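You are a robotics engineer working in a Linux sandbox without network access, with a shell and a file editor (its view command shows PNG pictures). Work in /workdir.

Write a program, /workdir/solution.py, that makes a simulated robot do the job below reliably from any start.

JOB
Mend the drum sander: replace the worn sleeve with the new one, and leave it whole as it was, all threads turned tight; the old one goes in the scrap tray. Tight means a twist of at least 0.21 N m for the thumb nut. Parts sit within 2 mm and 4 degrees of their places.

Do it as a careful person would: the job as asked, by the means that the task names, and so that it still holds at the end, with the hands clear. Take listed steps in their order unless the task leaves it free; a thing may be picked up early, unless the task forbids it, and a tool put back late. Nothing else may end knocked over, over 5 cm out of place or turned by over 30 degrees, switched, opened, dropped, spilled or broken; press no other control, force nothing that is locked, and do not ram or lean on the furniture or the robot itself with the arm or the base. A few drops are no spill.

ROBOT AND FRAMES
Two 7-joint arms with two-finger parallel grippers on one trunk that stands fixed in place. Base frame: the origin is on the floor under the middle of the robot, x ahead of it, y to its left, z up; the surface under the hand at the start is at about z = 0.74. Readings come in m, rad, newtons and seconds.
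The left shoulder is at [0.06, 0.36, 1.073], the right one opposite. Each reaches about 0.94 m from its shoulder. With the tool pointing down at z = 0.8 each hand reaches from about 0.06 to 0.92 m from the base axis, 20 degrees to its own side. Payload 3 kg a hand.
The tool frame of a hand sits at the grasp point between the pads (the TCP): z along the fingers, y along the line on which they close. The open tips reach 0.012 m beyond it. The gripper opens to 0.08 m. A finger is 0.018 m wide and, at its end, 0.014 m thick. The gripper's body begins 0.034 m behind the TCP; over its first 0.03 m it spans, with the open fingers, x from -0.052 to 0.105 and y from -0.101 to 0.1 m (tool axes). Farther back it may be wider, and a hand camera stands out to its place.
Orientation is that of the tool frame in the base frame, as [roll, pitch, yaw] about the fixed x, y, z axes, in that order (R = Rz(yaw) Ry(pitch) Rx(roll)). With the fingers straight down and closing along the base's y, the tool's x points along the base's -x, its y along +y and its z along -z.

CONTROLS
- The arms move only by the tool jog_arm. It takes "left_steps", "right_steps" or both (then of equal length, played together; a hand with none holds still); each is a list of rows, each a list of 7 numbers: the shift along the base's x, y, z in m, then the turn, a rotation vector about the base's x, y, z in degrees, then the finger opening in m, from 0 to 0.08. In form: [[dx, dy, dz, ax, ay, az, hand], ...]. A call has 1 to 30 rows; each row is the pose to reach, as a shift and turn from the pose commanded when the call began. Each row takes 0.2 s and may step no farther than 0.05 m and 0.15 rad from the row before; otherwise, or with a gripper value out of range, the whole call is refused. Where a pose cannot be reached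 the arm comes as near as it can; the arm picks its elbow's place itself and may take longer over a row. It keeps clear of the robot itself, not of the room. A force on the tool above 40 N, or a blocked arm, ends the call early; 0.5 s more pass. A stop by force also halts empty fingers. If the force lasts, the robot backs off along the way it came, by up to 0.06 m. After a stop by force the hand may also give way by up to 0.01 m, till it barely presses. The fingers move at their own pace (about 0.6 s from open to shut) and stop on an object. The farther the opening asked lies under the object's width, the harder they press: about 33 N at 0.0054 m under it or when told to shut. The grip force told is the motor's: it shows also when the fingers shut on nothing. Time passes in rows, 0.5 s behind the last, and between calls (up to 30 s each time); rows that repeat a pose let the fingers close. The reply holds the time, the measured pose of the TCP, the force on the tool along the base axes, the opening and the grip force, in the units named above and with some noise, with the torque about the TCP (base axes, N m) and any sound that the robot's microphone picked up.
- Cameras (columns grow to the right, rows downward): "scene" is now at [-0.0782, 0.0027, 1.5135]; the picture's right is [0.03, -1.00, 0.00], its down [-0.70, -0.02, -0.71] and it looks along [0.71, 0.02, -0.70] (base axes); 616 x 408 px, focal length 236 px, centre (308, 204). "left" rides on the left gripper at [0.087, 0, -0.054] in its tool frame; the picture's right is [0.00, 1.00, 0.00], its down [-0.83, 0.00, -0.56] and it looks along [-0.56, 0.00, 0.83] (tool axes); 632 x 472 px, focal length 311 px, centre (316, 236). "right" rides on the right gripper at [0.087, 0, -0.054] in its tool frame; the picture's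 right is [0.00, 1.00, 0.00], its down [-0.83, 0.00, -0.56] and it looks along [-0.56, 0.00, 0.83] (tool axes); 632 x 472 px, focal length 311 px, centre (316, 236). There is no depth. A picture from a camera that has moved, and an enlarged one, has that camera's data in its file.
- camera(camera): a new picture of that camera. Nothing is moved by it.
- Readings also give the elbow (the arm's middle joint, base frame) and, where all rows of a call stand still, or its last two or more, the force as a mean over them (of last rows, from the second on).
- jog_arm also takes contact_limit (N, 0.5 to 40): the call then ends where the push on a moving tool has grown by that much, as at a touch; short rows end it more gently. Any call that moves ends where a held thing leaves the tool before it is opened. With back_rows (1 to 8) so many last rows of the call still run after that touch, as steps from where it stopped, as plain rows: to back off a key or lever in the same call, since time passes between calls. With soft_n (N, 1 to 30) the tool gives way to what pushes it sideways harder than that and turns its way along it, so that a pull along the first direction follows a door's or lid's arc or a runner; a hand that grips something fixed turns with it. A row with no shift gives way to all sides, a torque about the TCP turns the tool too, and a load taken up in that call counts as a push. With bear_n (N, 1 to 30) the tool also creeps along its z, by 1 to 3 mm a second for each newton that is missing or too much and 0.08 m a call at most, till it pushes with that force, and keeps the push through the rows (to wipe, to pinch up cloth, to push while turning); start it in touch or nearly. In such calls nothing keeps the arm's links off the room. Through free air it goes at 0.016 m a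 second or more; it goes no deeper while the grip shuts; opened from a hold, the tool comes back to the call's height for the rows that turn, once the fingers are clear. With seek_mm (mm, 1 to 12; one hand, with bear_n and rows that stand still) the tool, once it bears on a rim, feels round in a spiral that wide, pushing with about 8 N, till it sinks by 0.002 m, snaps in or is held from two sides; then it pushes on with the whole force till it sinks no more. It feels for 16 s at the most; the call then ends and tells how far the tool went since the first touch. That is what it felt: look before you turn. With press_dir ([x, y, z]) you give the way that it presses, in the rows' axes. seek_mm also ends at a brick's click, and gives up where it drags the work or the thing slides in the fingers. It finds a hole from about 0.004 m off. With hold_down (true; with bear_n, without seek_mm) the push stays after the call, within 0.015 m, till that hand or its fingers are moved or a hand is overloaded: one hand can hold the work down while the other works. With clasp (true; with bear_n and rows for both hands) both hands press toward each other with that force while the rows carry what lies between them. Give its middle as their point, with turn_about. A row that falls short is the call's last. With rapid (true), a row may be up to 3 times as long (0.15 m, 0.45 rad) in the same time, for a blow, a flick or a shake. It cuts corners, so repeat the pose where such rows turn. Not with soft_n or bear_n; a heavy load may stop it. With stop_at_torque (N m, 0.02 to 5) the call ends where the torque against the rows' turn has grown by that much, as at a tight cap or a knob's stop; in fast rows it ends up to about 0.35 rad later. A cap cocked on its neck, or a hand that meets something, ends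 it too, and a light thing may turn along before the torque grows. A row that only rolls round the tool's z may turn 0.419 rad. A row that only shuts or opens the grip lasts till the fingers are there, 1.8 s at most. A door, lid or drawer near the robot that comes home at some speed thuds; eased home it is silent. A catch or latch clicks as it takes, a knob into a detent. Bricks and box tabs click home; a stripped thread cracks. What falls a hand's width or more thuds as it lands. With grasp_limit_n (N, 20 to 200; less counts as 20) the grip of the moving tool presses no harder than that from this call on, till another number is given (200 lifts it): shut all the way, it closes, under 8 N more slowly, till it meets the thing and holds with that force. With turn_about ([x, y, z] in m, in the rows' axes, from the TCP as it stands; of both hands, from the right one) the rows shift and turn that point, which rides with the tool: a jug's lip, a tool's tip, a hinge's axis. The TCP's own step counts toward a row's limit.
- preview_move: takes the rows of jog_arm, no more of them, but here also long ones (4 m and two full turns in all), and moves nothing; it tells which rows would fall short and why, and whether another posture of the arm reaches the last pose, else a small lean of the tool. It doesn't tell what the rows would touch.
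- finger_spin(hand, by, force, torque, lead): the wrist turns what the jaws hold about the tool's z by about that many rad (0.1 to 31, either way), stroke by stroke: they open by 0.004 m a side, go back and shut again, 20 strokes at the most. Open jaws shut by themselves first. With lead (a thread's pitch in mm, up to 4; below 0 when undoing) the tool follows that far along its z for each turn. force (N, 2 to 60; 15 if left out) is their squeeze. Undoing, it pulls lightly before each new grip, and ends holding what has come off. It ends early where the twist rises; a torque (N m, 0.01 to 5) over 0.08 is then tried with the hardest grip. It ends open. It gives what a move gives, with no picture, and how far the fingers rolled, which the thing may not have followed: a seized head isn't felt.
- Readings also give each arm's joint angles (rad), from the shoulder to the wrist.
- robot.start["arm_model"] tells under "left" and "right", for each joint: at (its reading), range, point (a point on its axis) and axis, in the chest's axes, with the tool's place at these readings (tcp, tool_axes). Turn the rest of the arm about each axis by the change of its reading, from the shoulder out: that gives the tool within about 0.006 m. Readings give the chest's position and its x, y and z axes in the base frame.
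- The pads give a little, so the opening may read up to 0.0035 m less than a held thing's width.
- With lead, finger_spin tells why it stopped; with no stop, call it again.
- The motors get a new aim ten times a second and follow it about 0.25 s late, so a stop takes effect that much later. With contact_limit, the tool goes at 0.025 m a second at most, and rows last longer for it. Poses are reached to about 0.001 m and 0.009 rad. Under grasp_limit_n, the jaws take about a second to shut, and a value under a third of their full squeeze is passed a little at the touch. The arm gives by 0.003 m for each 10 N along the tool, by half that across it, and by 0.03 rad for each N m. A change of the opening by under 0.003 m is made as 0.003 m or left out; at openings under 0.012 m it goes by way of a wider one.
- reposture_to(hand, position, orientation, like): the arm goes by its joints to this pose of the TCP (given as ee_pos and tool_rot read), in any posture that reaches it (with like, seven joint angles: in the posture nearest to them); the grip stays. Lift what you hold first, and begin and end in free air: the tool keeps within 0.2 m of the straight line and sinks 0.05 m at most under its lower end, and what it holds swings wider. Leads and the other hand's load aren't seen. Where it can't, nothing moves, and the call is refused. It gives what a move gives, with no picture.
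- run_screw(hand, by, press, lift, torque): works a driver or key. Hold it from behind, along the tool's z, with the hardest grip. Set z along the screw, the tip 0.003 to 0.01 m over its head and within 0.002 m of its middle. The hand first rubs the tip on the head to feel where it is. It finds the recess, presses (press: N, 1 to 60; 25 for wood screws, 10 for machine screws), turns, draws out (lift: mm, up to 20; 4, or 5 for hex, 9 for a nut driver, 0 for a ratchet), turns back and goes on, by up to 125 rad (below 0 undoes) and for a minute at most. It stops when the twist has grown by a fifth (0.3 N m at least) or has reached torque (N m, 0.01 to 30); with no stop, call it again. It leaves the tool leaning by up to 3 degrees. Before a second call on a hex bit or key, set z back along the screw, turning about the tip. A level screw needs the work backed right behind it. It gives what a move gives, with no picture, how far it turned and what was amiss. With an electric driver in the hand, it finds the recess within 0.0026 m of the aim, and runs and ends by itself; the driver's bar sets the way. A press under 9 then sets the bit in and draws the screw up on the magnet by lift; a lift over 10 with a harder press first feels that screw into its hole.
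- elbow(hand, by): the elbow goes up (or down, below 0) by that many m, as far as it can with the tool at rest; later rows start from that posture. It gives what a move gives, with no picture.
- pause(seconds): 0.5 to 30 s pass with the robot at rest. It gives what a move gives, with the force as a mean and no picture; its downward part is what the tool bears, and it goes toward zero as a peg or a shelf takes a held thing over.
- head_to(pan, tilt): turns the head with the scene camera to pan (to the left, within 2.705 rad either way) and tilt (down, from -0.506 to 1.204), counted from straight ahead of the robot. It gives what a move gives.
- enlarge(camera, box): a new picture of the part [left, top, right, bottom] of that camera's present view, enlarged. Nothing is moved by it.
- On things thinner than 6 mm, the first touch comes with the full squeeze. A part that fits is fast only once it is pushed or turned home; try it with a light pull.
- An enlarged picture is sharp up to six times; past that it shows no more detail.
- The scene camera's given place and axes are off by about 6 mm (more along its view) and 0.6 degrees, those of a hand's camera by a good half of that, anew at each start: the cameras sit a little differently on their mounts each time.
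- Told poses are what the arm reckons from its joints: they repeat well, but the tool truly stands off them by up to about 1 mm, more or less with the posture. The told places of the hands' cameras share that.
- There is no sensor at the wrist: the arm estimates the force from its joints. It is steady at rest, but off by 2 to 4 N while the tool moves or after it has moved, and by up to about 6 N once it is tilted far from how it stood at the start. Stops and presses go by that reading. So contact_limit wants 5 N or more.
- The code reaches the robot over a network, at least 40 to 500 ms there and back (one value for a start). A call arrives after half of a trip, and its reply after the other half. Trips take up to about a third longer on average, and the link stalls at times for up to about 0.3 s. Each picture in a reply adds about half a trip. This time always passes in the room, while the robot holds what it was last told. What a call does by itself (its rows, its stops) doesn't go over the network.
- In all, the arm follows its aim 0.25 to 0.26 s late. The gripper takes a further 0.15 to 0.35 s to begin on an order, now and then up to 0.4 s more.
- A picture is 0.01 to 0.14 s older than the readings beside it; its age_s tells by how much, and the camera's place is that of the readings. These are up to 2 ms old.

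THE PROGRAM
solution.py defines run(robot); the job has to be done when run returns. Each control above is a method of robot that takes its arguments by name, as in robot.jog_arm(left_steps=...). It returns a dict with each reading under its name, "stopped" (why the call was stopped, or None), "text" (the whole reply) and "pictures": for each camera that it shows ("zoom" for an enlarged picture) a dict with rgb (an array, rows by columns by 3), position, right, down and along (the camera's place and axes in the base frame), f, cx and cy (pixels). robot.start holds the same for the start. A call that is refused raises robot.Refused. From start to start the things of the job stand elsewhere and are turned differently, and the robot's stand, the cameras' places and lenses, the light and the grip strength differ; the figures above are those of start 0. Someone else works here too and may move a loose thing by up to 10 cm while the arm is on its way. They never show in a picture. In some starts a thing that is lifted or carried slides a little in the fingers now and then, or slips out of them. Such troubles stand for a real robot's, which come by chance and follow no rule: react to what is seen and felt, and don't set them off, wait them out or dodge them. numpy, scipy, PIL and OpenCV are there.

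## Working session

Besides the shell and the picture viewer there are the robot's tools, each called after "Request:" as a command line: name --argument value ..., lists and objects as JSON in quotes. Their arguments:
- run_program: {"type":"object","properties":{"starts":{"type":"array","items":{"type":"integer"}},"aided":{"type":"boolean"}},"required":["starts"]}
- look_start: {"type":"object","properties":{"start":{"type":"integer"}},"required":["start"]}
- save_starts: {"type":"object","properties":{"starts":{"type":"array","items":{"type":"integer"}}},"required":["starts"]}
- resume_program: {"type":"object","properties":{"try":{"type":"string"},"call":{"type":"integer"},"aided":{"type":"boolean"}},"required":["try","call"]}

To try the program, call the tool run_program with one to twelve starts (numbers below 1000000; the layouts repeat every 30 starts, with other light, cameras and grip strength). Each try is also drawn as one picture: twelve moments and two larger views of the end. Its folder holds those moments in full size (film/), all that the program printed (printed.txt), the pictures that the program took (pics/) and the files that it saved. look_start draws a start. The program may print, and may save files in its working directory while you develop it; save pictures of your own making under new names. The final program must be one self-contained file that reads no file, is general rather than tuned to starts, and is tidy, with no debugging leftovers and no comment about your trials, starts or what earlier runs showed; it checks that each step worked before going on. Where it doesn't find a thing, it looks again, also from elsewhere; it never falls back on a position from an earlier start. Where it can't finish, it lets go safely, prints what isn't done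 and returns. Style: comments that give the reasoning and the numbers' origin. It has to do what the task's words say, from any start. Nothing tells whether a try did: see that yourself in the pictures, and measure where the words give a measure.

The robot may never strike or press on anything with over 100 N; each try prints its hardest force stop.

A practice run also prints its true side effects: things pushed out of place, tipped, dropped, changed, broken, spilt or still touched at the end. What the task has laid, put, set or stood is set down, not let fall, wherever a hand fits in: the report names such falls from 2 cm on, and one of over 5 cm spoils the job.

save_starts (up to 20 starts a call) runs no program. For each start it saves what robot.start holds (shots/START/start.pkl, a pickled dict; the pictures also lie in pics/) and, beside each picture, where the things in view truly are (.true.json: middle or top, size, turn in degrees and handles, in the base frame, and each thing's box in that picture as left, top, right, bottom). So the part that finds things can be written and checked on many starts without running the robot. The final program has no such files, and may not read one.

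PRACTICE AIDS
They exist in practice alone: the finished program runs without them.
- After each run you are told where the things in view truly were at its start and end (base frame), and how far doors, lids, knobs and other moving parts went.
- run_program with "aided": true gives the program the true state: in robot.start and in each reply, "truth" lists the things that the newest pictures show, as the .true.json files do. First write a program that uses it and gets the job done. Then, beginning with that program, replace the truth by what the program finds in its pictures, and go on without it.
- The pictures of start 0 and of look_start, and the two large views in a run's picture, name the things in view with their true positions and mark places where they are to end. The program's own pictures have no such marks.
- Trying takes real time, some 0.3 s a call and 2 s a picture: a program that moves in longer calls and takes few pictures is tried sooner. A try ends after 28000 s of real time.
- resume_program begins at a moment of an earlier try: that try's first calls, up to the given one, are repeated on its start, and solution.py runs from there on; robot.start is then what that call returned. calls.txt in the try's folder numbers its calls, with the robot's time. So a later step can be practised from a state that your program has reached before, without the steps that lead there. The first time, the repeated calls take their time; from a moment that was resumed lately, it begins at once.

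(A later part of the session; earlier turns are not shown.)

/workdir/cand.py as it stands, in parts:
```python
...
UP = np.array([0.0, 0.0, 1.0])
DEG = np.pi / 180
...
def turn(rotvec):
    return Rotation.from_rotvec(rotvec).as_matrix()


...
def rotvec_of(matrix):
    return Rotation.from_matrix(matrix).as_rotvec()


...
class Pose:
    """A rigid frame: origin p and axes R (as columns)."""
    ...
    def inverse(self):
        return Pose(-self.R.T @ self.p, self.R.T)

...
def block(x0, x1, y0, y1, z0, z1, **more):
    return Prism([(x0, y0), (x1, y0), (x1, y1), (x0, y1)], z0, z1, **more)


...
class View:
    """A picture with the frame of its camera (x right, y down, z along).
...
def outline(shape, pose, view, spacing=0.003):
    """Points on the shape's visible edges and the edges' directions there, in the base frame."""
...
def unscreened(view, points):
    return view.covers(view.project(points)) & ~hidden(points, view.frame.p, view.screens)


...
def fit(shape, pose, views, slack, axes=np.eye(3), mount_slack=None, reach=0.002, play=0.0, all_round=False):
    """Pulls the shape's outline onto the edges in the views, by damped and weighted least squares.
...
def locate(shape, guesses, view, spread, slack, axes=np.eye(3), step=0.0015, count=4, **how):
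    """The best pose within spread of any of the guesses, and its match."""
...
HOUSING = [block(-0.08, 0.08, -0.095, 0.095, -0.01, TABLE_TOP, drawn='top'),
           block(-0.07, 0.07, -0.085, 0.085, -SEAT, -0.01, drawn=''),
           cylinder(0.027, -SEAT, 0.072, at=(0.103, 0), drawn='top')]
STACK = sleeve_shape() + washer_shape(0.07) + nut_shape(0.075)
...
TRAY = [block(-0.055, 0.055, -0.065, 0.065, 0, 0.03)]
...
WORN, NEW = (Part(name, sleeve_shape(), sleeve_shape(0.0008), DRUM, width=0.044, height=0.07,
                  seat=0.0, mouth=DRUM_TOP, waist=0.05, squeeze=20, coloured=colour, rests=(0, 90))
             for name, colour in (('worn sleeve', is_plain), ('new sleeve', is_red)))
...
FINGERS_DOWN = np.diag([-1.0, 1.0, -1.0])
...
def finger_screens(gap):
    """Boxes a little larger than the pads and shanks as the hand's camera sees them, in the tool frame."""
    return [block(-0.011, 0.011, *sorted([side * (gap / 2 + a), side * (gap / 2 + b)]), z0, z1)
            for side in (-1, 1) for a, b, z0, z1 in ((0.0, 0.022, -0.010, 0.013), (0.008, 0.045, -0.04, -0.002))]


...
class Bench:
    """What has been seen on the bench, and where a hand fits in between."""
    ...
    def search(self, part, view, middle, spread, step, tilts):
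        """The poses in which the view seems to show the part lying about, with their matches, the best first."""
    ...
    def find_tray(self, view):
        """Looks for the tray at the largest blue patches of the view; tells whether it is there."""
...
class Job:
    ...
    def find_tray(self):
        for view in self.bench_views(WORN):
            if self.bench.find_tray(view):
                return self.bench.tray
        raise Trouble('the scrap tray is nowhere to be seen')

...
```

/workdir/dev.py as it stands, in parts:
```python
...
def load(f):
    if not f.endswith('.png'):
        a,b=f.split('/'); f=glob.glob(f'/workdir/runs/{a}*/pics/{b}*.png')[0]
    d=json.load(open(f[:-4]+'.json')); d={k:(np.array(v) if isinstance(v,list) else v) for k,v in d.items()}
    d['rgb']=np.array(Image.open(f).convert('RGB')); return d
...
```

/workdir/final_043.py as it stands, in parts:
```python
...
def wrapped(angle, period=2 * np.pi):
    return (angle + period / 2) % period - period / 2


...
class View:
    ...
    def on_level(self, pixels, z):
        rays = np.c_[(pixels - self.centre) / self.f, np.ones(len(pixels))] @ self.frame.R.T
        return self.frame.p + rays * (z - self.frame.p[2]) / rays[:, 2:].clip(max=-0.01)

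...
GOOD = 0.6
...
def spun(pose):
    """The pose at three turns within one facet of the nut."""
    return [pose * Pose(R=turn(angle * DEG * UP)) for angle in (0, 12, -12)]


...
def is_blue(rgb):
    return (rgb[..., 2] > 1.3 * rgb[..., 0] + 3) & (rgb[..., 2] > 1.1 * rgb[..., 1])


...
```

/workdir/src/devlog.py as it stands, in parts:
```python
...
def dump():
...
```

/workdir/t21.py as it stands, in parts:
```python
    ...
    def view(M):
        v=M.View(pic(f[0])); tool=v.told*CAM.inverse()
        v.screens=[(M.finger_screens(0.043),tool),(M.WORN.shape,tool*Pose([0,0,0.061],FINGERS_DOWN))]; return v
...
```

View /workdir/pics/m427.png

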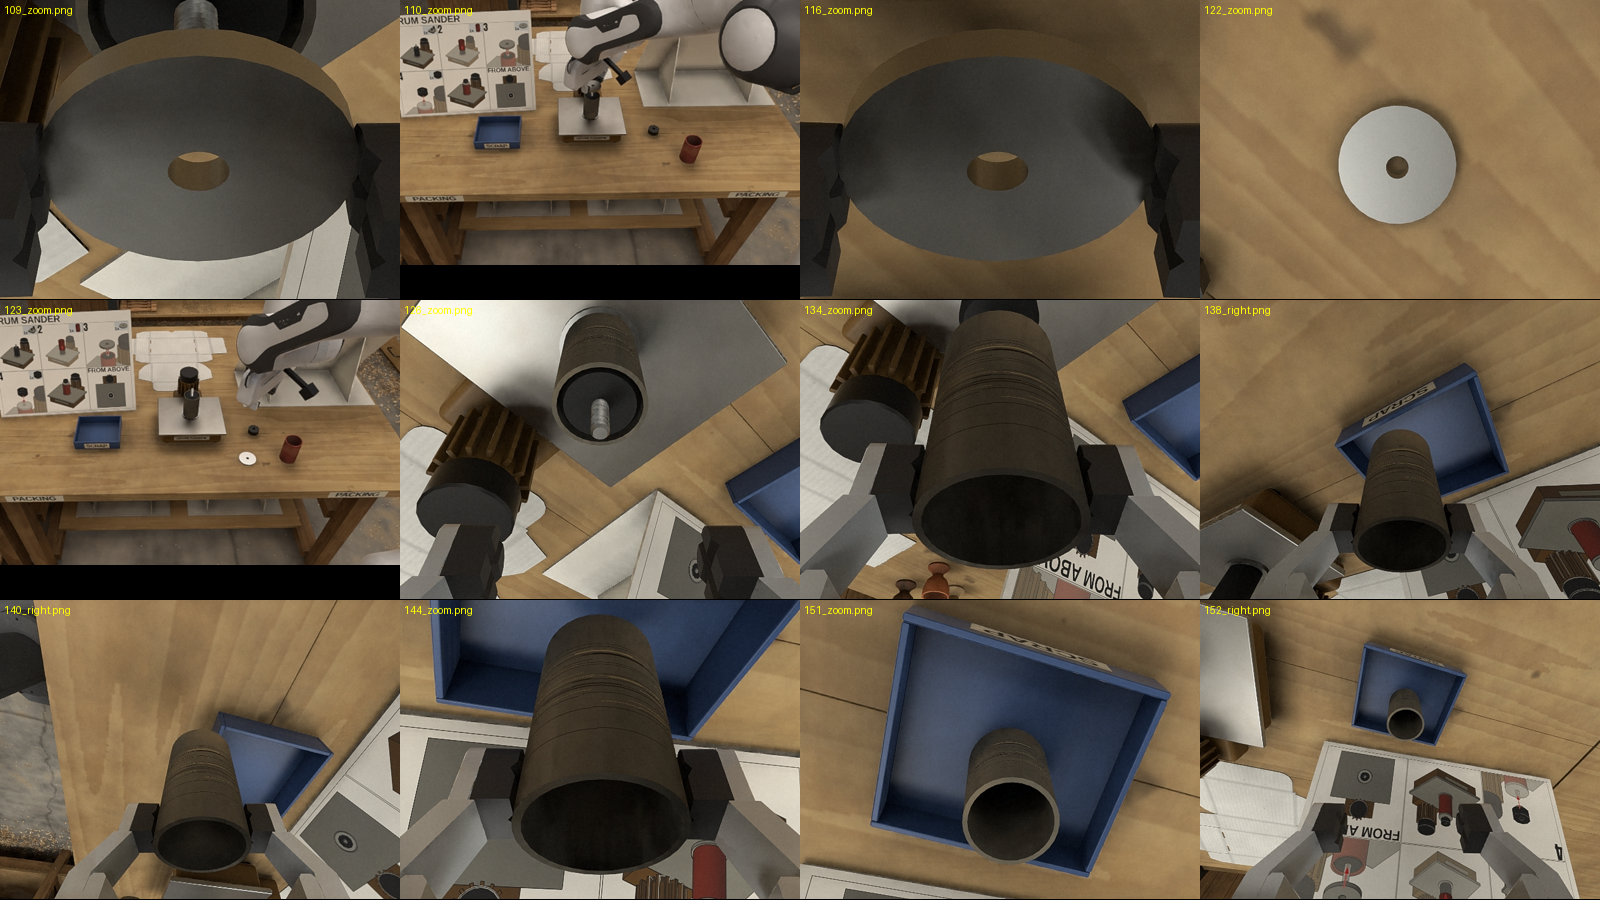

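View /workdir/pics/m430.png

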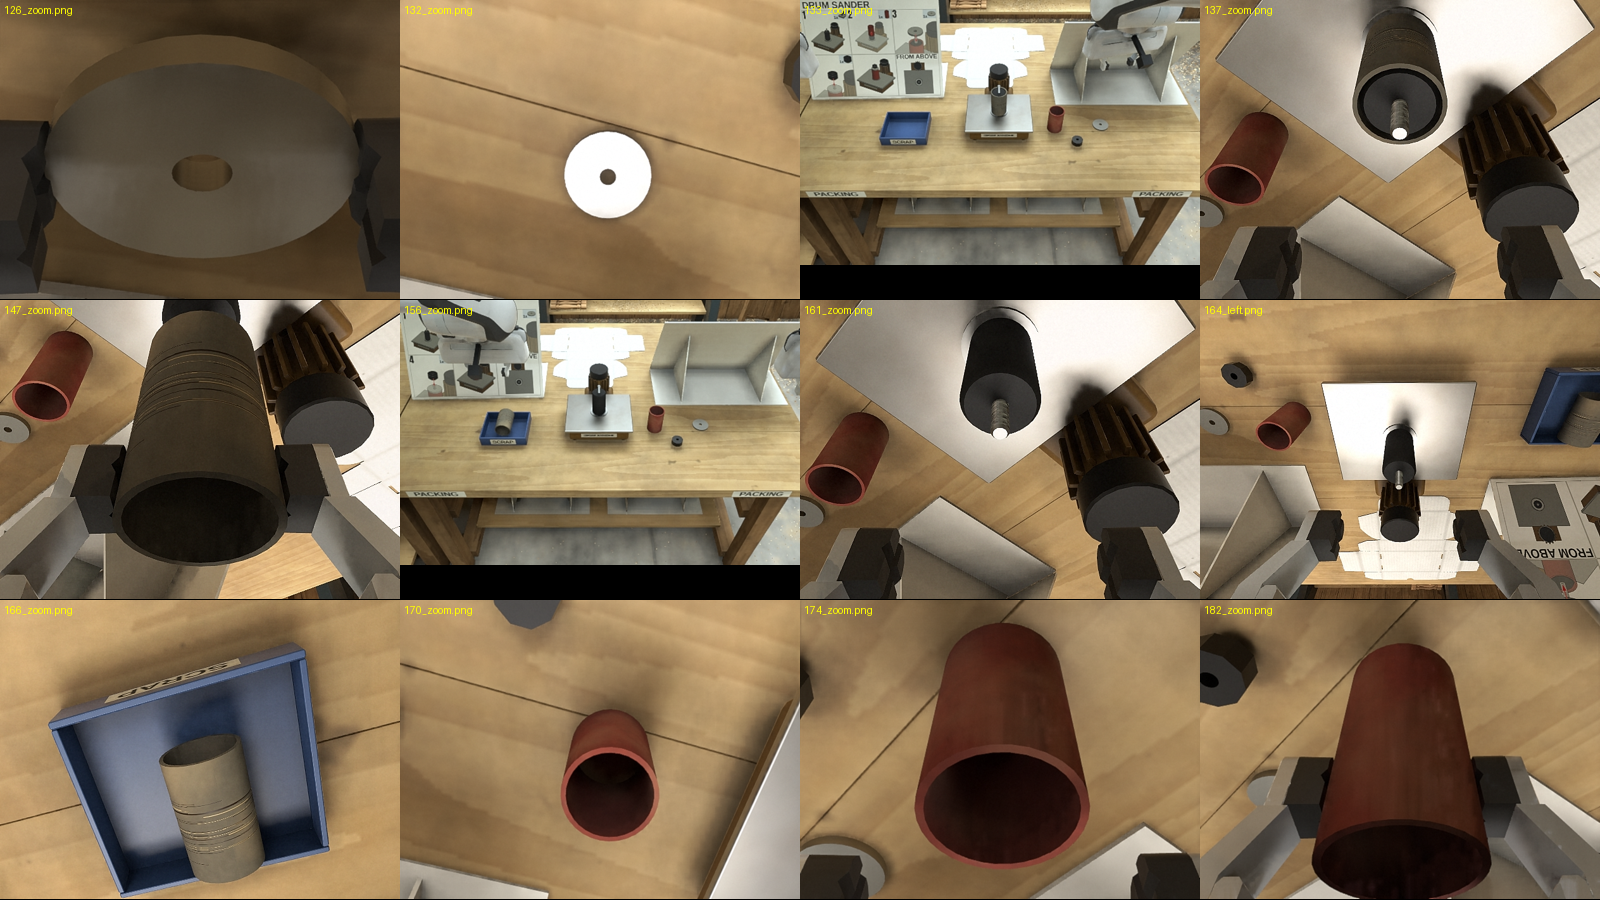

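```bash
cd /workdir && cat > t22.py <<'E'
import json,sys,numpy as np
from PIL import Image
from cand import *
def pic(p):
    d=json.load(open(p+'.json')); d['rgb']=np.array(Image.open(p+'.png').convert('RGB')); return d
d='runs/049_start427/pics/'
CAM=Pose([0.087,0,-0.054],turn(rotvec_of(np.column_stack([[0,1,0],[-0.83,0,-0.56],[-0.56,0,0.83]]))))
b=Bench(Pose([0.7,-0.105,0.796]))
v=View(pic(d+'008_zoom'))
rough,m=locate(HOUSING+STACK,[Pose([0.68,0,0.796],turn(y*DEG*UP)) for y in range(-40,41,8)],v,[0.2,0.3,0],[0.02,0.02,0.001,1e-3,1e-3,0.1],step=0.006)
print('rough',rough.p,m)
sm=Pose((b.sander.p-rough.p)@View(pic(d+'007_scene')).told.R)
slack=[0.01,0.01,0.001,1e-3,1e-3,0.2]
for n,held in (('052_zoom',-1),('086_zoom',-1),('110_zoom',-1),('123_zoom',-1),('138_right',1),('140_right',1),('152_right',0)):
    v=View(pic(d+n),sm if held<0 else Pose()); tool=v.told*CAM.inverse()
    if held>=0: v.screens=[(finger_screens(0.043 if held else 0.058),tool)]
    if held>0: v.screens.append((WORN.shape,tool*Pose([0,0,0.061],FINGERS_DOWN)))
    ok=b.find_tray(v)
    print(n,ok,b.tray and (b.tray.p.round(4),(rotvec_of(b.tray.R)/DEG).round(1)[2]), 'match',round(fit(TRAY,b.tray,[v],slack)[1],2), unscreened(v,outline(TRAY,b.tray,v)[0]).mean().round(2))
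    true=Pose([0.67,0.165,0.74])
    p,m=locate(TRAY,[true],v,[0.004,0.004,0],slack,step=0.002)
    print('     from truth',p.p.round(4),(rotvec_of(p.R)/DEG).round(1)[2],round(m,2),'unscreened',unscreened(v,outline(TRAY,true,v)[0]).mean().round(2))
E
python3 t22.py
```

```text
rough [ 0.69619079 -0.10417033  0.79565347] 0.7890941500663757
052_zoom True (array([0.6357, 0.1581, 0.7395]), np.float64(0.2)) match 0.61 1.0
     from truth [0.6695 0.1611 0.7399] 1.0 0.57 unscreened 1.0
086_zoom True (array([0.6354, 0.1581, 0.7393]), np.float64(0.1)) match 0.61 1.0
     from truth [0.6661 0.1602 0.7398] 2.0 0.6 unscreened 1.0
110_zoom True (array([0.6361, 0.158 , 0.7391]), np.float64(0.3)) match 0.6 1.0
     from truth [0.666  0.1603 0.7398] 2.1 0.58 unscreened 1.0
123_zoom True (array([0.6353, 0.158 , 0.7389]), np.float64(0.2)) match 0.6 1.0
     from truth [0.6692 0.1608 0.7399] 1.4 0.56 unscreened 1.0
138_right True (array([0.6772, 0.1756, 0.7394]), np.float64(-90.2)) match 0.77 0.74
     from truth [0.6672 0.1656 0.7394] -0.2 0.61 unscreened 0.82
140_right True (array([0.6543, 0.178 , 0.7399]), np.float64(-90.4)) match 0.75 0.54
     from truth [0.6673 0.1679 0.7401] -0.3 0.9 unscreened 0.46
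152_right True (array([0.667 , 0.1645, 0.7372]), np.float64(-0.3)) match 0.88 1.0
     from truth [0.6667 0.1637 0.739 ] -0.2 0.74 unscreened 1.0
```

```bash
cd /workdir && cat > t23.py <<'E'
# builds the tray test set
import json,sys,glob,re,pickle,numpy as np
from PIL import Image
from cand import *
def pic(p):
    d=json.load(open(p[:-4]+'.json')); d['rgb']=np.array(Image.open(p).convert('RGB')); return d
out=[]
for r in sorted(glob.glob('runs/04[89]_*')):
    s=int(r.split('start')[1])
    T=json.load(open(f'shots/{s%30}/pics/000_scene.true.json'))
    T=T if isinstance(T,list) else T.get('things',T)
    t=[x for x in T if x['name']=='scrap tray'][0]; p=np.array(t.get('middle') or t.get('top'),float); p[2]=0.74
    sander=p+[0.03,-0.27,0.056]
    F=sorted(glob.glob(r+'/pics/*.png'))
    v=View(pic(r+'/pics/008_zoom.png'))
    rough,m=locate(HOUSING+STACK,[Pose(sander)],v,[0.04,0.04,0],[0.02,0.02,0.001,1e-3,1e-3,0.1],step=0.006)
    sm=(sander-rough.p)@View(pic(r+'/pics/007_scene.png')).told.R
    sc=[f for f in F if 'zoom' in f and json.load(open(f[:-4]+'.json'))['position'][2]>1.4]
    for f in (sc[1:2]+sc[4:5]): out.append((s,f,'scene',sm,p))
    h=[x for x in F if re.search(r'(left|right).png',x) and int(x.split('/')[-1][:3])>100 and np.linalg.norm((np.array(json.load(open(x[:-4]+'.json'))['position'])-p)[:2])<0.22]
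    for f in h: out.append((s,f,'free' if f==h[-1] else 'held',np.zeros(3),p))
pickle.dump(out,open('/tmp/trayset.pkl','wb')); print(len(out),[(o[0],o[2]) for o in out if o[2]!='scene'])
E
python3 t23.py
cat > t24.py <<'E'
# measures the tray's sizes on the free enlarged views
import json,sys,glob,pickle,numpy as np
from PIL import Image
from cand import *
def pic(p):
    d=json.load(open(p[:-4]+'.json')); d['rgb']=np.array(Image.open(p).convert('RGB')); return d
def tray(a=0.055,b=0.065,w=0.004,h=0.03,f=0.004):
    return [block(x,x+w,-b,b,0,h) for x in (-a,a-w)]+[block(-a,a,y,y+w,0,h) for y in (-b,b-w)]+[block(w-a,a-w,w-b,b-w,0,f,drawn='top')]
V=[(View(pic(f)),np.array([0.67,0.165,0.74])) for f in ('runs/049_start427/pics/151_zoom.png','runs/048_start337/pics/148_zoom.png')]+[(View(pic('runs/049_start430/pics/166_zoom.png')),np.array([0.67,0.265,0.74]))]
for kw in [{},{'w':0.002},{'w':0.0025},{'w':0.003},{'w':0.0035},{'w':0.005},{'w':.003,'h':0.028},{'w':.003,'h':0.032},{'w':.003,'f':0.003},{'w':.003,'a':0.054},{'w':.003,'a':0.056}]:
    print(kw,[round(locate(tray(**kw),[Pose(p)],v,[0.008,0.008,0.006],[0.01,0.01,0.01,0.01,0.01,0.1],step=0.001)[1],2) for v,p in V])
E
python3 t24.py
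```

```text
79 [(330, 'held'), (330, 'free'), (331, 'held'), (331, 'free'), (332, 'held'), (332, 'free'), (333, 'held'), (333, 'free'), (334, 'held'), (334, 'free'), (335, 'held'), (335, 'free'), (336, 'held'), (336, 'free'), (337, 'held'), (337, 'free'), (427, 'held'), (427, 'held'), (427, 'free'), (428, 'held'), (428, 'free'), (429, 'held'), (429, 'free'), (431, 'held'), (431, 'free'), (432, 'held'), (432, 'free'), (433, 'held'), (433, 'free'), (434, 'held'), (434, 'free'), (435, 'held'), (435, 'free'), (436, 'held'), (436, 'free'), (437, 'held'), (437, 'free'), (438, 'held'), (438, 'free')]
{} [0.63, 0.7, 0.7]
{'w': 0.002} [0.53, 0.55, 0.53]
{'w': 0.0025} [0.64, 0.63, 0.74]
{'w': 0.003} [0.82, 0.85, 0.77]
{'w': 0.0035} [0.83, 0.86, 0.7]
{'w': 0.005} [0.51, 0.58, 0.55]
{'w': 0.003, 'h': 0.028} [0.75, 0.81, 0.78]
{'w': 0.003, 'h': 0.032} [0.89, 0.89, 0.84]
{'w': 0.003, 'f': 0.003} [0.89, 0.92, 0.84]
{'w': 0.003, 'a': 0.054} [0.79, 0.73, 0.72]
{'w': 0.003, 'a': 0.056} [0.68, 0.78, 0.67]
```

```bash
cd /workdir && cat > t25.py <<'E'
import json,sys,glob,pickle,time,numpy as np
from PIL import Image
import final_043 as O
from final_043 import *
def pic(p):
    d=json.load(open(p[:-4]+'.json')); d['rgb']=np.array(Image.open(p).convert('RGB')); return d
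def tray(a=0.055,b=0.065,w=0.003,h=0.031,f=0.004):
    return [block(x,x+w,-b,b,0,h) for x in (-a,a-w)]+[block(-a,a,y,y+w,0,h) for y in (-b,b-w)]+[block(w-a,a-w,w-b,b-w,0,f,drawn='top')]
CAM=Pose([0.087,0,-0.054],turn(rotvec_of(np.column_stack([[0,1,0],[-0.83,0,-0.56],[-0.56,0,0.83]]))))
def find(shape,view):
    _, labels, stats, _ = cv2.connectedComponentsWithStats(is_blue(view.rgb).astype(np.uint8))
    res=[]
    for label in 1 + np.argsort(-stats[1:, cv2.CC_STAT_AREA])[:1]:
        middle = np.median(view.on_level(np.argwhere(labels == label)[:, ::-1], 0.755), 0)
        guesses = [Pose([*middle[:2], 0.74], turn(yaw * DEG * UP)) for yaw in range(-90+OFF, 90, 6)]
        slack = [0.01, 0.01, 0.001, 1e-3, 1e-3, 0.2]
        pose, _ = locate(shape, guesses, view, [0.06, 0.06, 0], slack, step=0.004)
        return locate(shape, [pose], view, [0.014, 0.014, 0], slack, step=0.002, count=8)
OFF=0
for s,f,kind,sm,p in pickle.load(open('/tmp/trayset.pkl','rb'))[int(sys.argv[1])::2]:
    v=View(pic(f),Pose(sm)); tool=v.told*CAM.inverse()
    if kind!='scene': v.screens=[(finger_screens(0.043 if kind=='held' else 0.058),tool)]
    if kind=='held': v.screens.append((WORN.shape,tool*Pose([0,0,0.061],FINGERS_DOWN)))
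    line=f'{kind:5} {s} {f.split("/")[-1]:14}'
    for shape in (TRAY,tray()):
        t=time.time(); q,m=find(shape,v)
        line+=' | %4.1fmm %3.0f m=%.2f %.1fs'%(1000*np.linalg.norm((q.p-p)[:2]),abs(wrapped(rotvec_of(q.R)[2],np.pi))/DEG,m,time.time()-t)
    print(line,flush=True)
E
(python3 t25.py 0 > /tmp/a0.txt 2>&1 & python3 t25.py 1 > /tmp/a1.txt 2>&1; wait); sort /tmp/a0.txt /tmp/a1.txt
```

```text
free  330 165_left.png   |  0.7mm   0 m=0.84 0.5s |  0.6mm   0 m=0.83 1.1s
free  331 159_left.png   |  4.0mm   0 m=0.87 0.5s |  4.1mm   0 m=0.91 1.2s
free  332 148_left.png   |  2.9mm   0 m=0.94 0.5s |  3.1mm   0 m=0.89 1.1s
free  333 157_left.png   |  5.4mm   0 m=0.79 0.5s |  5.7mm   0 m=0.82 1.1s
free  334 161_left.png   |  5.6mm   0 m=0.94 0.5s |  1.8mm   0 m=0.92 1.2s
free  335 155_left.png   |  1.6mm   0 m=0.95 0.5s |  0.4mm   0 m=0.81 1.1s
free  336 156_left.png   |  4.1mm   0 m=0.90 0.5s |  4.4mm   0 m=0.87 1.1s
free  337 149_right.png  |  2.6mm   0 m=0.84 0.5s |  2.8mm   0 m=0.89 1.2s
free  427 152_right.png  |  3.1mm   0 m=0.87 0.5s |  3.5mm   0 m=0.63 1.2s
free  428 159_left.png   | 19.6mm  89 m=0.62 0.5s |  9.9mm   0 m=0.63 1.1s
free  429 159_left.png   |  3.3mm   0 m=0.93 0.5s |  3.6mm   0 m=0.90 1.2s
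free  431 154_left.png   |  4.6mm   0 m=0.93 0.4s |  4.3mm   0 m=0.87 1.1s
free  432 150_left.png   |  3.0mm   0 m=0.98 0.5s |  3.2mm   0 m=0.91 1.2s
free  433 156_left.png   |  3.4mm   0 m=0.79 0.5s |  3.2mm   0 m=0.82 1.1s
free  434 159_left.png   |  5.9mm   0 m=0.72 0.5s |  6.1mm   0 m=0.93 1.2s
free  435 158_left.png   |  1.4mm   0 m=0.96 0.5s |  1.4mm   0 m=0.90 1.1s
free  436 156_left.png   |  1.9mm   0 m=0.94 0.5s |  1.8mm   0 m=0.91 1.1s
free  437 155_left.png   |  2.6mm   0 m=0.96 0.5s |  0.8mm   0 m=0.87 1.1s
free  438 153_left.png   |  3.0mm   0 m=0.68 0.5s |  4.4mm   0 m=0.61 1.1s
held  330 155_left.png   |  1.3mm   0 m=0.91 0.5s |  1.1mm   0 m=0.92 1.2s
held  331 148_left.png   |  4.3mm   0 m=0.97 0.6s |  4.4mm   0 m=0.96 1.2s
held  332 137_left.png   |  2.9mm   0 m=0.97 0.5s |  2.9mm   0 m=0.94 1.2s
held  333 146_left.png   |  5.3mm   0 m=0.93 0.5s |  5.5mm   0 m=0.93 1.2s
held  334 152_left.png   |  2.2mm   0 m=0.92 0.6s |  0.9mm   0 m=0.95 1.2s
held  335 145_left.png   |  2.3mm   0 m=0.88 0.6s |  0.5mm   0 m=0.88 1.3s
held  336 147_left.png   |  4.3mm   0 m=0.96 0.5s |  4.6mm   0 m=0.92 1.2s
held  337 138_right.png  | 11.2mm  90 m=0.86 0.6s | 25.5mm  77 m=0.38 1.2s
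held  427 138_right.png  | 12.8mm  90 m=0.78 0.5s | 12.0mm  90 m=0.69 1.2s
held  427 140_right.png  | 20.3mm  90 m=0.75 0.6s | 18.4mm  90 m=0.80 1.2s
held  428 148_left.png   | 16.2mm  90 m=0.77 0.5s | 14.3mm  90 m=0.69 1.2s
held  429 149_left.png   |  3.1mm   0 m=0.95 0.5s |  3.2mm   0 m=0.94 1.2s
held  431 144_left.png   |  4.0mm   0 m=0.86 0.5s |  4.9mm   0 m=0.89 1.2s
held  432 139_left.png   |  2.9mm   0 m=0.93 0.5s |  2.9mm   0 m=0.91 1.2s
held  433 146_left.png   |  3.4mm   0 m=0.91 0.5s |  3.2mm   0 m=0.92 1.1s
held  434 149_left.png   |  4.5mm   0 m=0.91 0.5s |  5.7mm   0 m=0.96 1.2s
held  435 147_left.png   |  1.1mm   0 m=0.75 0.5s |  1.0mm   0 m=0.78 1.0s
held  436 145_left.png   |  1.3mm   0 m=0.92 0.5s |  1.5mm   0 m=0.94 1.2s
held  437 145_left.png   |  0.7mm   0 m=0.91 0.6s |  1.1mm   0 m=0.93 1.2s
held  438 143_left.png   |  3.9mm   0 m=0.65 0.5s |  4.2mm   0 m=0.58 1.2s
scene 330 052_zoom.png   |  4.7mm   1 m=0.86 0.5s |  5.1mm   2 m=0.89 1.2s
scene 330 136_zoom.png   |  1.5mm   1 m=0.88 0.5s |  4.7mm   2 m=0.87 1.1s
scene 331 052_zoom.png   |  3.8mm   1 m=0.94 0.5s |  3.9mm   1 m=0.85 1.1s
scene 331 128_zoom.png   |  3.7mm   1 m=0.94 0.5s |  3.6mm   1 m=0.82 1.1s
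scene 332 052_zoom.png   |  3.3mm   0 m=0.89 0.5s |  3.7mm   0 m=0.86 1.1s
scene 332 120_zoom.png   |  3.9mm   0 m=0.97 0.5s |  3.8mm   0 m=0.89 1.1s
scene 333 052_zoom.png   |  1.2mm   0 m=0.95 0.5s |  1.7mm   1 m=0.90 1.1s
scene 333 127_zoom.png   |  1.2mm   0 m=0.96 0.5s |  1.9mm   1 m=0.91 1.1s
scene 334 054_zoom.png   |  2.6mm   1 m=0.94 0.5s |  3.2mm   1 m=0.87 1.1s
scene 334 132_zoom.png   |  2.5mm   1 m=0.93 0.5s |  3.0mm   1 m=0.87 1.1s
scene 335 052_zoom.png   |  1.9mm   0 m=0.96 0.5s |  2.3mm   1 m=0.91 1.1s
scene 335 127_zoom.png   |  2.0mm   0 m=0.97 0.5s |  2.8mm   1 m=0.90 1.1s
scene 336 052_zoom.png   |  4.4mm   0 m=0.91 0.5s |  4.7mm   1 m=0.83 1.1s
scene 336 128_zoom.png   |  4.3mm   0 m=0.90 0.5s |  4.4mm   0 m=0.81 1.1s
scene 337 052_zoom.png   |  3.7mm   1 m=0.94 0.5s |  3.7mm   2 m=0.87 1.1s
scene 337 121_zoom.png   |  3.8mm   1 m=0.94 0.5s |  3.8mm   2 m=0.88 1.1s
scene 427 052_zoom.png   | 35.6mm   0 m=0.61 0.5s |  9.7mm   2 m=0.80 1.1s
scene 427 123_zoom.png   | 26.8mm   0 m=0.61 0.5s |  9.7mm   2 m=0.80 1.1s
scene 428 053_zoom.png   |  1.1mm   0 m=0.96 0.5s |  2.5mm   0 m=0.89 1.1s
scene 428 129_zoom.png   |  1.0mm   0 m=0.95 0.5s |  2.3mm   0 m=0.89 1.1s
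scene 429 053_zoom.png   |  3.1mm   0 m=0.87 0.5s |  3.9mm   1 m=0.80 1.1s
scene 429 131_zoom.png   |  3.0mm   0 m=0.89 0.5s |  4.7mm   2 m=0.81 1.1s
scene 430 052_zoom.png   |  1.6mm   0 m=0.97 0.5s |  2.1mm   1 m=0.91 1.1s
scene 430 133_zoom.png   |  1.5mm   0 m=0.96 0.5s |  2.1mm   1 m=0.90 1.1s
scene 431 053_zoom.png   |  1.9mm   0 m=0.85 0.5s |  5.3mm   2 m=0.78 1.1s
scene 431 127_zoom.png   |  0.7mm   1 m=0.80 0.4s |  4.9mm   2 m=0.80 1.1s
scene 432 055_zoom.png   |  3.0mm   0 m=0.74 0.5s |  3.0mm   0 m=0.89 1.1s
scene 432 121_zoom.png   |  3.0mm   0 m=0.75 0.5s |  3.1mm   0 m=0.89 1.0s
scene 433 052_zoom.png   |  7.7mm   1 m=0.74 0.4s |  5.3mm   1 m=0.77 1.1s
scene 433 126_zoom.png   |  6.6mm   2 m=0.76 0.5s |  5.9mm   1 m=0.79 1.1s
scene 434 053_zoom.png   |  5.0mm   1 m=0.84 0.5s |  4.4mm   1 m=0.85 1.1s
scene 434 131_zoom.png   |  5.9mm   2 m=0.83 0.5s |  4.2mm   1 m=0.84 1.1s
scene 435 053_zoom.png   |  5.0mm   0 m=0.76 0.4s |  3.6mm   1 m=0.87 1.1s
scene 435 125_zoom.png   |  5.0mm   0 m=0.76 0.5s |  3.6mm   1 m=0.87 1.1s
scene 436 053_zoom.png   |  0.8mm   1 m=0.92 0.5s |  2.4mm   0 m=0.89 1.1s
scene 436 126_zoom.png   |  1.1mm   0 m=0.94 0.5s |  2.3mm   0 m=0.92 1.0s
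scene 437 053_zoom.png   |  3.8mm   0 m=0.96 0.5s |  4.8mm   1 m=0.93 1.2s
scene 437 126_zoom.png   |  3.8mm   0 m=0.94 0.5s |  4.9mm   1 m=0.93 1.1s
scene 438 052_zoom.png   |  2.7mm   0 m=0.98 0.5s |  2.7mm   1 m=0.94 1.1s
scene 438 125_zoom.png   |  2.7mm   0 m=0.98 0.5s |  2.6mm   1 m=0.94 1.0s
```

```bash
cd /workdir && cat > t26.py <<'E'
# hand-camera mounts for the replay, from the recorded calibration views
import json,sys,glob,re,pickle,numpy as np
from PIL import Image
from final_043 import *
def pic(p):
    d=json.load(open(p[:-4]+'.json')); d['rgb']=np.array(Image.open(p).convert('RGB')); return d
M={}
for s,f,kind,sm,p in pickle.load(open('/tmp/trayset.pkl','rb')):
    if kind=='scene' or s%2!=int(sys.argv[1]): continue
    side=re.search('(left|right)',f).group(1)
    if (s,side) in M: continue
    F=sorted(glob.glob(f.rsplit('/',1)[0]+'/*.png'))
    i=[k for k,x in enumerate(F) if x.endswith(side+'.png') and int(x.split('/')[-1][:3])>8][0]
    far=View(pic(F[i])); axis=p+[0.03,-0.27,0.056]; views=[];seen=[]
    for x in F[i+1:i+5]:
        v=View(pic(x)); q,m=locate(STACK,spun(Pose(axis)),v,[0.016,0.016,0.006],[0.01]*3+[0.006,0.006,1])
        if m>GOOD: views.append(v); seen.append(q)
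    off=np.mean([(axis-q.p)@v.told.R for v,q in zip(views,seen)],0)
    for v in [far]+views: v.frame=v.told*Pose(off)
    q,m=fit(STACK,Pose(axis,turn(rotvec_of(seen[-1].R)*UP)),[far]+views,[0.003,0.003,1e-6,0.001,0.001,1],mount_slack=[0.004]*3+[0.006]*3,reach=0.0015)
    mt=far.told.inverse()*far.frame; M[s,side]=(mt.p,mt.R); print(s,side,round(m,2),(1000*mt.p).round(1),flush=True)
pickle.dump(M,open(f'/tmp/mounts{sys.argv[1]}.pkl','wb'))
E
(python3 t26.py 0 > /tmp/a0.txt 2>&1 & python3 t26.py 1 > /tmp/a1.txt 2>&1; wait); sort /tmp/a0.txt /tmp/a1.txt
cat > t27.py <<'E'
import json,sys,glob,re,pickle,time,numpy as np
from PIL import Image
from final_043 import *
def pic(p):
    d=json.load(open(p[:-4]+'.json')); d['rgb']=np.array(Image.open(p).convert('RGB')); return d
def tray(a=0.055,b=0.065,w=0.003,h=0.031,f=0.004):
    return [block(x,x+w,-b,b,0,h) for x in (-a,a-w)]+[block(-a,a,y,y+w,0,h) for y in (-b,b-w)]+[block(w-a,a-w,w-b,b-w,0,f,drawn='top')]
CAM=Pose([0.087,0,-0.054],turn(rotvec_of(np.column_stack([[0,1,0],[-0.83,0,-0.56],[-0.56,0,0.83]]))))
M={**pickle.load(open('/tmp/mounts0.pkl','rb')),**pickle.load(open('/tmp/mounts1.pkl','rb'))}
def find(shape,view):
    _, labels, stats, _ = cv2.connectedComponentsWithStats(is_blue(view.rgb).astype(np.uint8))
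    label = 1 + np.argmax(stats[1:, cv2.CC_STAT_AREA])
    middle = np.median(view.on_level(np.argwhere(labels == label)[:, ::-1], 0.755), 0)
    guesses = [Pose([*middle[:2], 0.74], turn(yaw * DEG * UP)) for yaw in range(-90, 90, 6)]
    slack = [0.01, 0.01, 0.001, 1e-3, 1e-3, 0.2]
    pose, _ = locate(shape, guesses, view, [0.06, 0.06, 0], slack, step=0.004)
    one=locate(shape, [pose], view, [0.014, 0.014, 0], slack, step=0.002, count=8)
    both=max((locate(shape, [pose*Pose(R=turn(y*DEG*UP))], view, [0.02, 0.02, 0], slack, step=0.002, count=8) for y in (0,90)),key=lambda r:r[1])
    return one,both
for s,f,kind,sm,p in pickle.load(open('/tmp/trayset.pkl','rb'))[int(sys.argv[1])::2]:
    v=View(pic(f),Pose(sm) if kind=='scene' else Pose(*M[s,re.search('(left|right)',f).group(1)])); tool=v.told*CAM.inverse()
    if kind!='scene': v.screens=[(finger_screens(0.043 if kind=='held' else 0.058),tool)]
    if kind=='held': v.screens.append((WORN.shape,tool*Pose([0,0,0.061],FINGERS_DOWN)))
    line=f'{kind:5} {s} {f.split("/")[-1][:3]}'
    for shape in (TRAY,tray()):
        for q,m in find(shape,v):
            line+=' | %4.1f %2.0f %.2f'%(1000*np.linalg.norm((q.p-p)[:2]),abs(wrapped(rotvec_of(q.R)[2],np.pi))/DEG,m)
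    print(line,flush=True)
E
(python3 t27.py 0 > /tmp/a0.txt 2>&1 & python3 t27.py 1 > /tmp/a1.txt 2>&1; wait); echo "solid-one | solid-both | hollow-one | hollow-both"; sort /tmp/a0.txt /tmp/a1.txt
```

```text
330 left 0.78 [-0.2  1.   2.5]
331 left 0.85 [ 2.8 -3.8 -0.6]
332 left 0.82 [-0.5 -1.7 -0.7]
333 left 0.9 [ 0.9 -3.  -2.3]
334 left 0.91 [-1.  -1.3  4.7]
335 left 0.88 [-0.3 -2.5  4.2]
336 left 0.91 [ 2.6 -3.  -0.2]
337 right 0.91 [-1.1 -1.3  1.1]
427 right 0.9 [-0.7  4.5  0.5]
428 left 0.89 [-2.7 -0.2 -5.6]
429 left 0.88 [ 1.1 -0.6 -1.8]
431 left 0.88 [1.3 3.1 5.7]
432 left 0.89 [-1.4 -3.2 -0.2]
433 left 0.86 [-0.3  2.   3.6]
434 left 0.76 [2.  1.6 6.1]
435 left 0.88 [-0.8 -0.3  0.6]
436 left 0.9 [1.4 0.2 4.1]
437 left 0.88 [-0.2 -0.9  4.7]
438 left 0.85 [-0.1  4.2 -4.3]
solid-one | solid-both | hollow-one | hollow-both
free  330 165 |  0.5  0 0.84 |  0.5  0 0.84 |  0.7  0 0.85 |  0.7  0 0.85
free  331 159 |  0.8  0 0.89 |  0.8  0 0.89 |  0.8  0 0.91 |  0.8  0 0.91
free  332 148 |  0.9  0 0.95 |  0.9  0 0.95 |  0.6  0 0.89 |  0.6  0 0.89
free  333 157 |  0.8  0 0.79 |  0.8  0 0.79 |  1.0  0 0.82 |  1.0  0 0.82
free  334 161 |  1.1  0 0.97 |  1.1  0 0.97 |  1.2  0 0.93 |  1.2  0 0.93
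free  335 155 |  0.8  0 0.74 |  0.8  0 0.74 |  1.0  0 0.81 |  1.0  0 0.81
free  336 156 |  0.8  0 0.91 |  0.8  0 0.91 |  1.2  0 0.88 |  1.2  0 0.88
free  337 149 |  1.1  0 0.82 |  1.1  0 0.82 |  1.5  0 0.89 |  1.5  0 0.89
free  427 152 |  0.8  0 0.90 |  0.8  0 0.90 |  0.9  0 0.86 |  0.9  0 0.86
free  428 159 |  0.3  0 0.96 |  0.3  0 0.96 |  0.8  0 0.88 |  0.8  0 0.88
free  429 159 |  0.7  0 0.95 |  0.7  0 0.95 |  0.6  0 0.91 |  0.6  0 0.91
free  431 154 |  0.7  0 0.95 |  0.7  0 0.95 |  1.2  0 0.88 |  1.2  0 0.88
free  432 150 |  0.4  0 0.98 |  0.4  0 0.98 |  0.5  0 0.91 |  0.5  0 0.91
free  433 156 |  1.0  0 0.78 |  1.0  0 0.78 |  0.7  0 0.82 |  0.7  0 0.82
free  434 159 |  0.3  0 0.97 |  0.3  0 0.97 |  0.5  0 0.92 |  0.5  0 0.92
free  435 158 |  1.0  0 0.94 |  1.0  0 0.94 |  1.2  0 0.90 |  1.2  0 0.90
free  436 156 |  0.8  0 0.96 |  0.8  0 0.96 |  0.9  0 0.91 |  0.9  0 0.91
free  437 155 |  0.9  0 0.93 |  0.9  0 0.93 |  1.1  0 0.87 |  1.1  0 0.87
free  438 153 |  0.6  0 0.85 |  0.6  0 0.85 |  0.8  0 0.83 |  0.8  0 0.83
held  330 155 |  0.6  0 0.92 |  0.6  0 0.92 |  0.6  0 0.91 |  0.6  0 0.91
held  331 148 |  0.5  0 0.98 |  0.5  0 0.98 |  0.5  0 0.96 |  0.5  0 0.96
held  332 137 |  0.8  0 0.98 |  0.8  0 0.98 |  0.7  0 0.95 |  0.7  0 0.95
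held  333 146 |  1.1  0 0.93 |  1.1  0 0.93 |  1.2  0 0.93 |  1.2  0 0.93
held  334 152 |  1.2  0 0.97 |  1.2  0 0.97 |  1.3  0 0.95 |  1.3  0 0.95
held  335 145 |  0.9  0 0.88 |  0.9  0 0.88 |  1.1  0 0.89 |  1.1  0 0.89
held  336 147 |  1.3  0 0.96 |  1.3  0 0.96 |  1.5  0 0.91 |  1.5  0 0.91
held  337 138 | 16.5 90 0.79 |  4.1  0 0.85 | 15.7 90 0.81 |  2.2  0 0.87
held  427 138 |  1.5  0 0.92 |  1.5  0 0.92 |  1.6  0 0.89 |  1.6  0 0.89
held  427 140 | 22.6  0 0.70 | 15.8 90 0.81 | 14.2 90 0.79 | 14.2 90 0.79
held  428 148 |  0.4  0 0.97 |  0.4  0 0.97 |  0.5  0 0.95 |  0.5  0 0.95
held  429 149 |  0.2  0 0.97 |  0.2  0 0.97 |  0.3  0 0.93 |  0.3  0 0.93
held  431 144 |  0.7  0 0.91 |  0.7  0 0.91 |  0.8  0 0.90 |  0.8  0 0.90
held  432 139 |  0.1  0 0.94 |  0.1  0 0.94 |  0.1  0 0.91 |  0.1  0 0.91
held  433 146 |  0.4  0 0.93 |  0.4  0 0.93 |  0.3  0 0.91 |  0.3  0 0.91
held  434 149 |  0.3  0 0.98 |  0.3  0 0.98 |  0.4  0 0.96 |  0.4  0 0.96
held  435 147 |  0.8  0 0.76 |  0.8  0 0.76 |  0.9  0 0.79 |  0.9  0 0.79
held  436 145 |  1.1  0 0.97 |  1.1  0 0.97 |  1.2  0 0.94 |  1.2  0 0.94
held  437 145 | 14.4 90 0.69 |  1.0  0 0.97 |  1.1  0 0.94 |  1.1  0 0.94
held  438 143 |  0.8  0 0.92 |  0.8  0 0.92 |  0.9  0 0.93 |  0.9  0 0.93
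scene 330 052 |  4.7  1 0.86 |  4.7  1 0.86 |  5.1  2 0.89 |  5.1  2 0.89
scene 330 136 |  1.5  1 0.88 |  1.5  1 0.88 |  4.7  2 0.87 |  4.7  2 0.87
scene 331 052 |  3.8  1 0.94 |  3.8  1 0.94 |  3.9  1 0.85 |  3.9  1 0.85
scene 331 128 |  3.7  1 0.94 |  3.7  1 0.94 |  3.6  1 0.82 |  3.6  1 0.82
scene 332 052 |  3.3  0 0.89 |  3.3  0 0.89 |  3.7  0 0.86 |  3.7  0 0.86
scene 332 120 |  3.9  0 0.97 |  3.2  0 0.94 |  3.8  0 0.89 |  3.8  0 0.89
scene 333 052 |  1.2  0 0.95 |  1.2  0 0.95 |  1.7  1 0.90 |  1.7  1 0.90
scene 333 127 |  1.2  0 0.96 |  1.2  0 0.96 |  1.9  1 0.91 |  1.9  1 0.91
scene 334 054 |  2.6  1 0.94 |  2.6  1 0.94 |  3.2  1 0.87 |  3.2  1 0.87
scene 334 132 |  2.5  1 0.93 |  2.5  1 0.93 |  3.0  1 0.87 |  3.0  1 0.87
scene 335 052 |  1.9  0 0.96 |  1.9  0 0.96 |  2.3  1 0.91 |  2.3  1 0.91
scene 335 127 |  2.0  0 0.97 |  2.0  0 0.97 |  2.8  1 0.90 |  2.8  1 0.90
scene 336 052 |  4.4  0 0.91 |  4.4  0 0.91 |  4.7  1 0.83 |  4.7  1 0.83
scene 336 128 |  4.3  0 0.90 |  4.3  0 0.90 |  4.4  0 0.81 |  4.4  0 0.81
scene 337 052 |  3.7  1 0.94 |  3.7  1 0.94 |  3.7  2 0.87 |  3.7  2 0.87
scene 337 121 |  3.8  1 0.94 |  3.8  1 0.94 |  3.8  2 0.88 |  3.8  2 0.88
scene 427 052 | 35.6  0 0.61 | 23.7 88 0.63 |  9.7  2 0.80 |  9.7  2 0.80
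scene 427 123 | 26.8  0 0.61 | 23.7 88 0.62 |  9.7  2 0.80 |  9.7  2 0.80
scene 428 053 |  1.1  0 0.96 |  1.1  0 0.96 |  2.5  0 0.89 |  2.5  0 0.89
scene 428 129 |  1.0  0 0.95 |  1.0  0 0.95 |  2.3  0 0.89 |  2.3  0 0.89
scene 429 053 |  3.1  0 0.87 |  3.1  0 0.87 |  3.9  1 0.80 |  3.9  1 0.80
scene 429 131 |  3.0  0 0.89 |  3.0  0 0.89 |  4.7  2 0.81 |  4.7  2 0.81
scene 430 052 |  1.6  0 0.97 |  1.6  0 0.97 |  2.1  1 0.91 |  2.1  1 0.91
scene 430 133 |  1.5  0 0.96 |  1.5  0 0.96 |  2.1  1 0.90 |  2.1  1 0.90
scene 431 053 |  1.9  0 0.85 |  1.9  0 0.85 |  5.3  2 0.78 |  5.3  2 0.78
scene 431 127 |  0.7  1 0.80 |  0.7  1 0.80 |  4.9  2 0.80 |  4.9  2 0.80
scene 432 055 |  3.0  0 0.74 |  3.0  0 0.74 |  3.0  0 0.89 |  3.0  0 0.89
scene 432 121 |  3.0  0 0.75 |  3.0  0 0.75 |  3.1  0 0.89 |  3.1  0 0.89
scene 433 052 |  7.7  1 0.74 |  7.7  1 0.74 |  5.3  1 0.77 |  5.3  1 0.77
scene 433 126 |  6.6  2 0.76 |  6.6  2 0.76 |  5.9  1 0.79 |  5.9  1 0.79
scene 434 053 |  5.0  1 0.84 |  5.0  1 0.84 |  4.4  1 0.85 |  4.4  1 0.85
scene 434 131 |  5.9  2 0.83 |  5.9  2 0.83 |  4.2  1 0.84 |  4.2  1 0.84
scene 435 053 |  5.0  0 0.76 |  5.0  0 0.76 |  3.6  1 0.87 |  3.6  1 0.87
scene 435 125 |  5.0  0 0.76 |  5.0  0 0.76 |  3.6  1 0.87 |  3.6  1 0.87
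scene 436 053 |  0.8  1 0.92 |  0.8  1 0.92 |  2.4  0 0.89 |  2.4  0 0.89
scene 436 126 |  1.1  0 0.94 |  1.1  0 0.94 |  2.3  0 0.92 |  2.3  0 0.92
scene 437 053 |  3.8  0 0.96 |  3.8  0 0.96 |  4.8  1 0.93 |  4.8  1 0.93
scene 437 126 |  3.8  0 0.94 |  3.8  0 0.94 |  4.9  1 0.93 |  4.9  1 0.93
scene 438 052 |  2.7  0 0.98 |  2.7  0 0.98 |  2.7  1 0.94 |  2.7  1 0.94
scene 438 125 |  2.7  0 0.98 |  2.7  0 0.98 |  2.6  1 0.94 |  2.6  1 0.94
```

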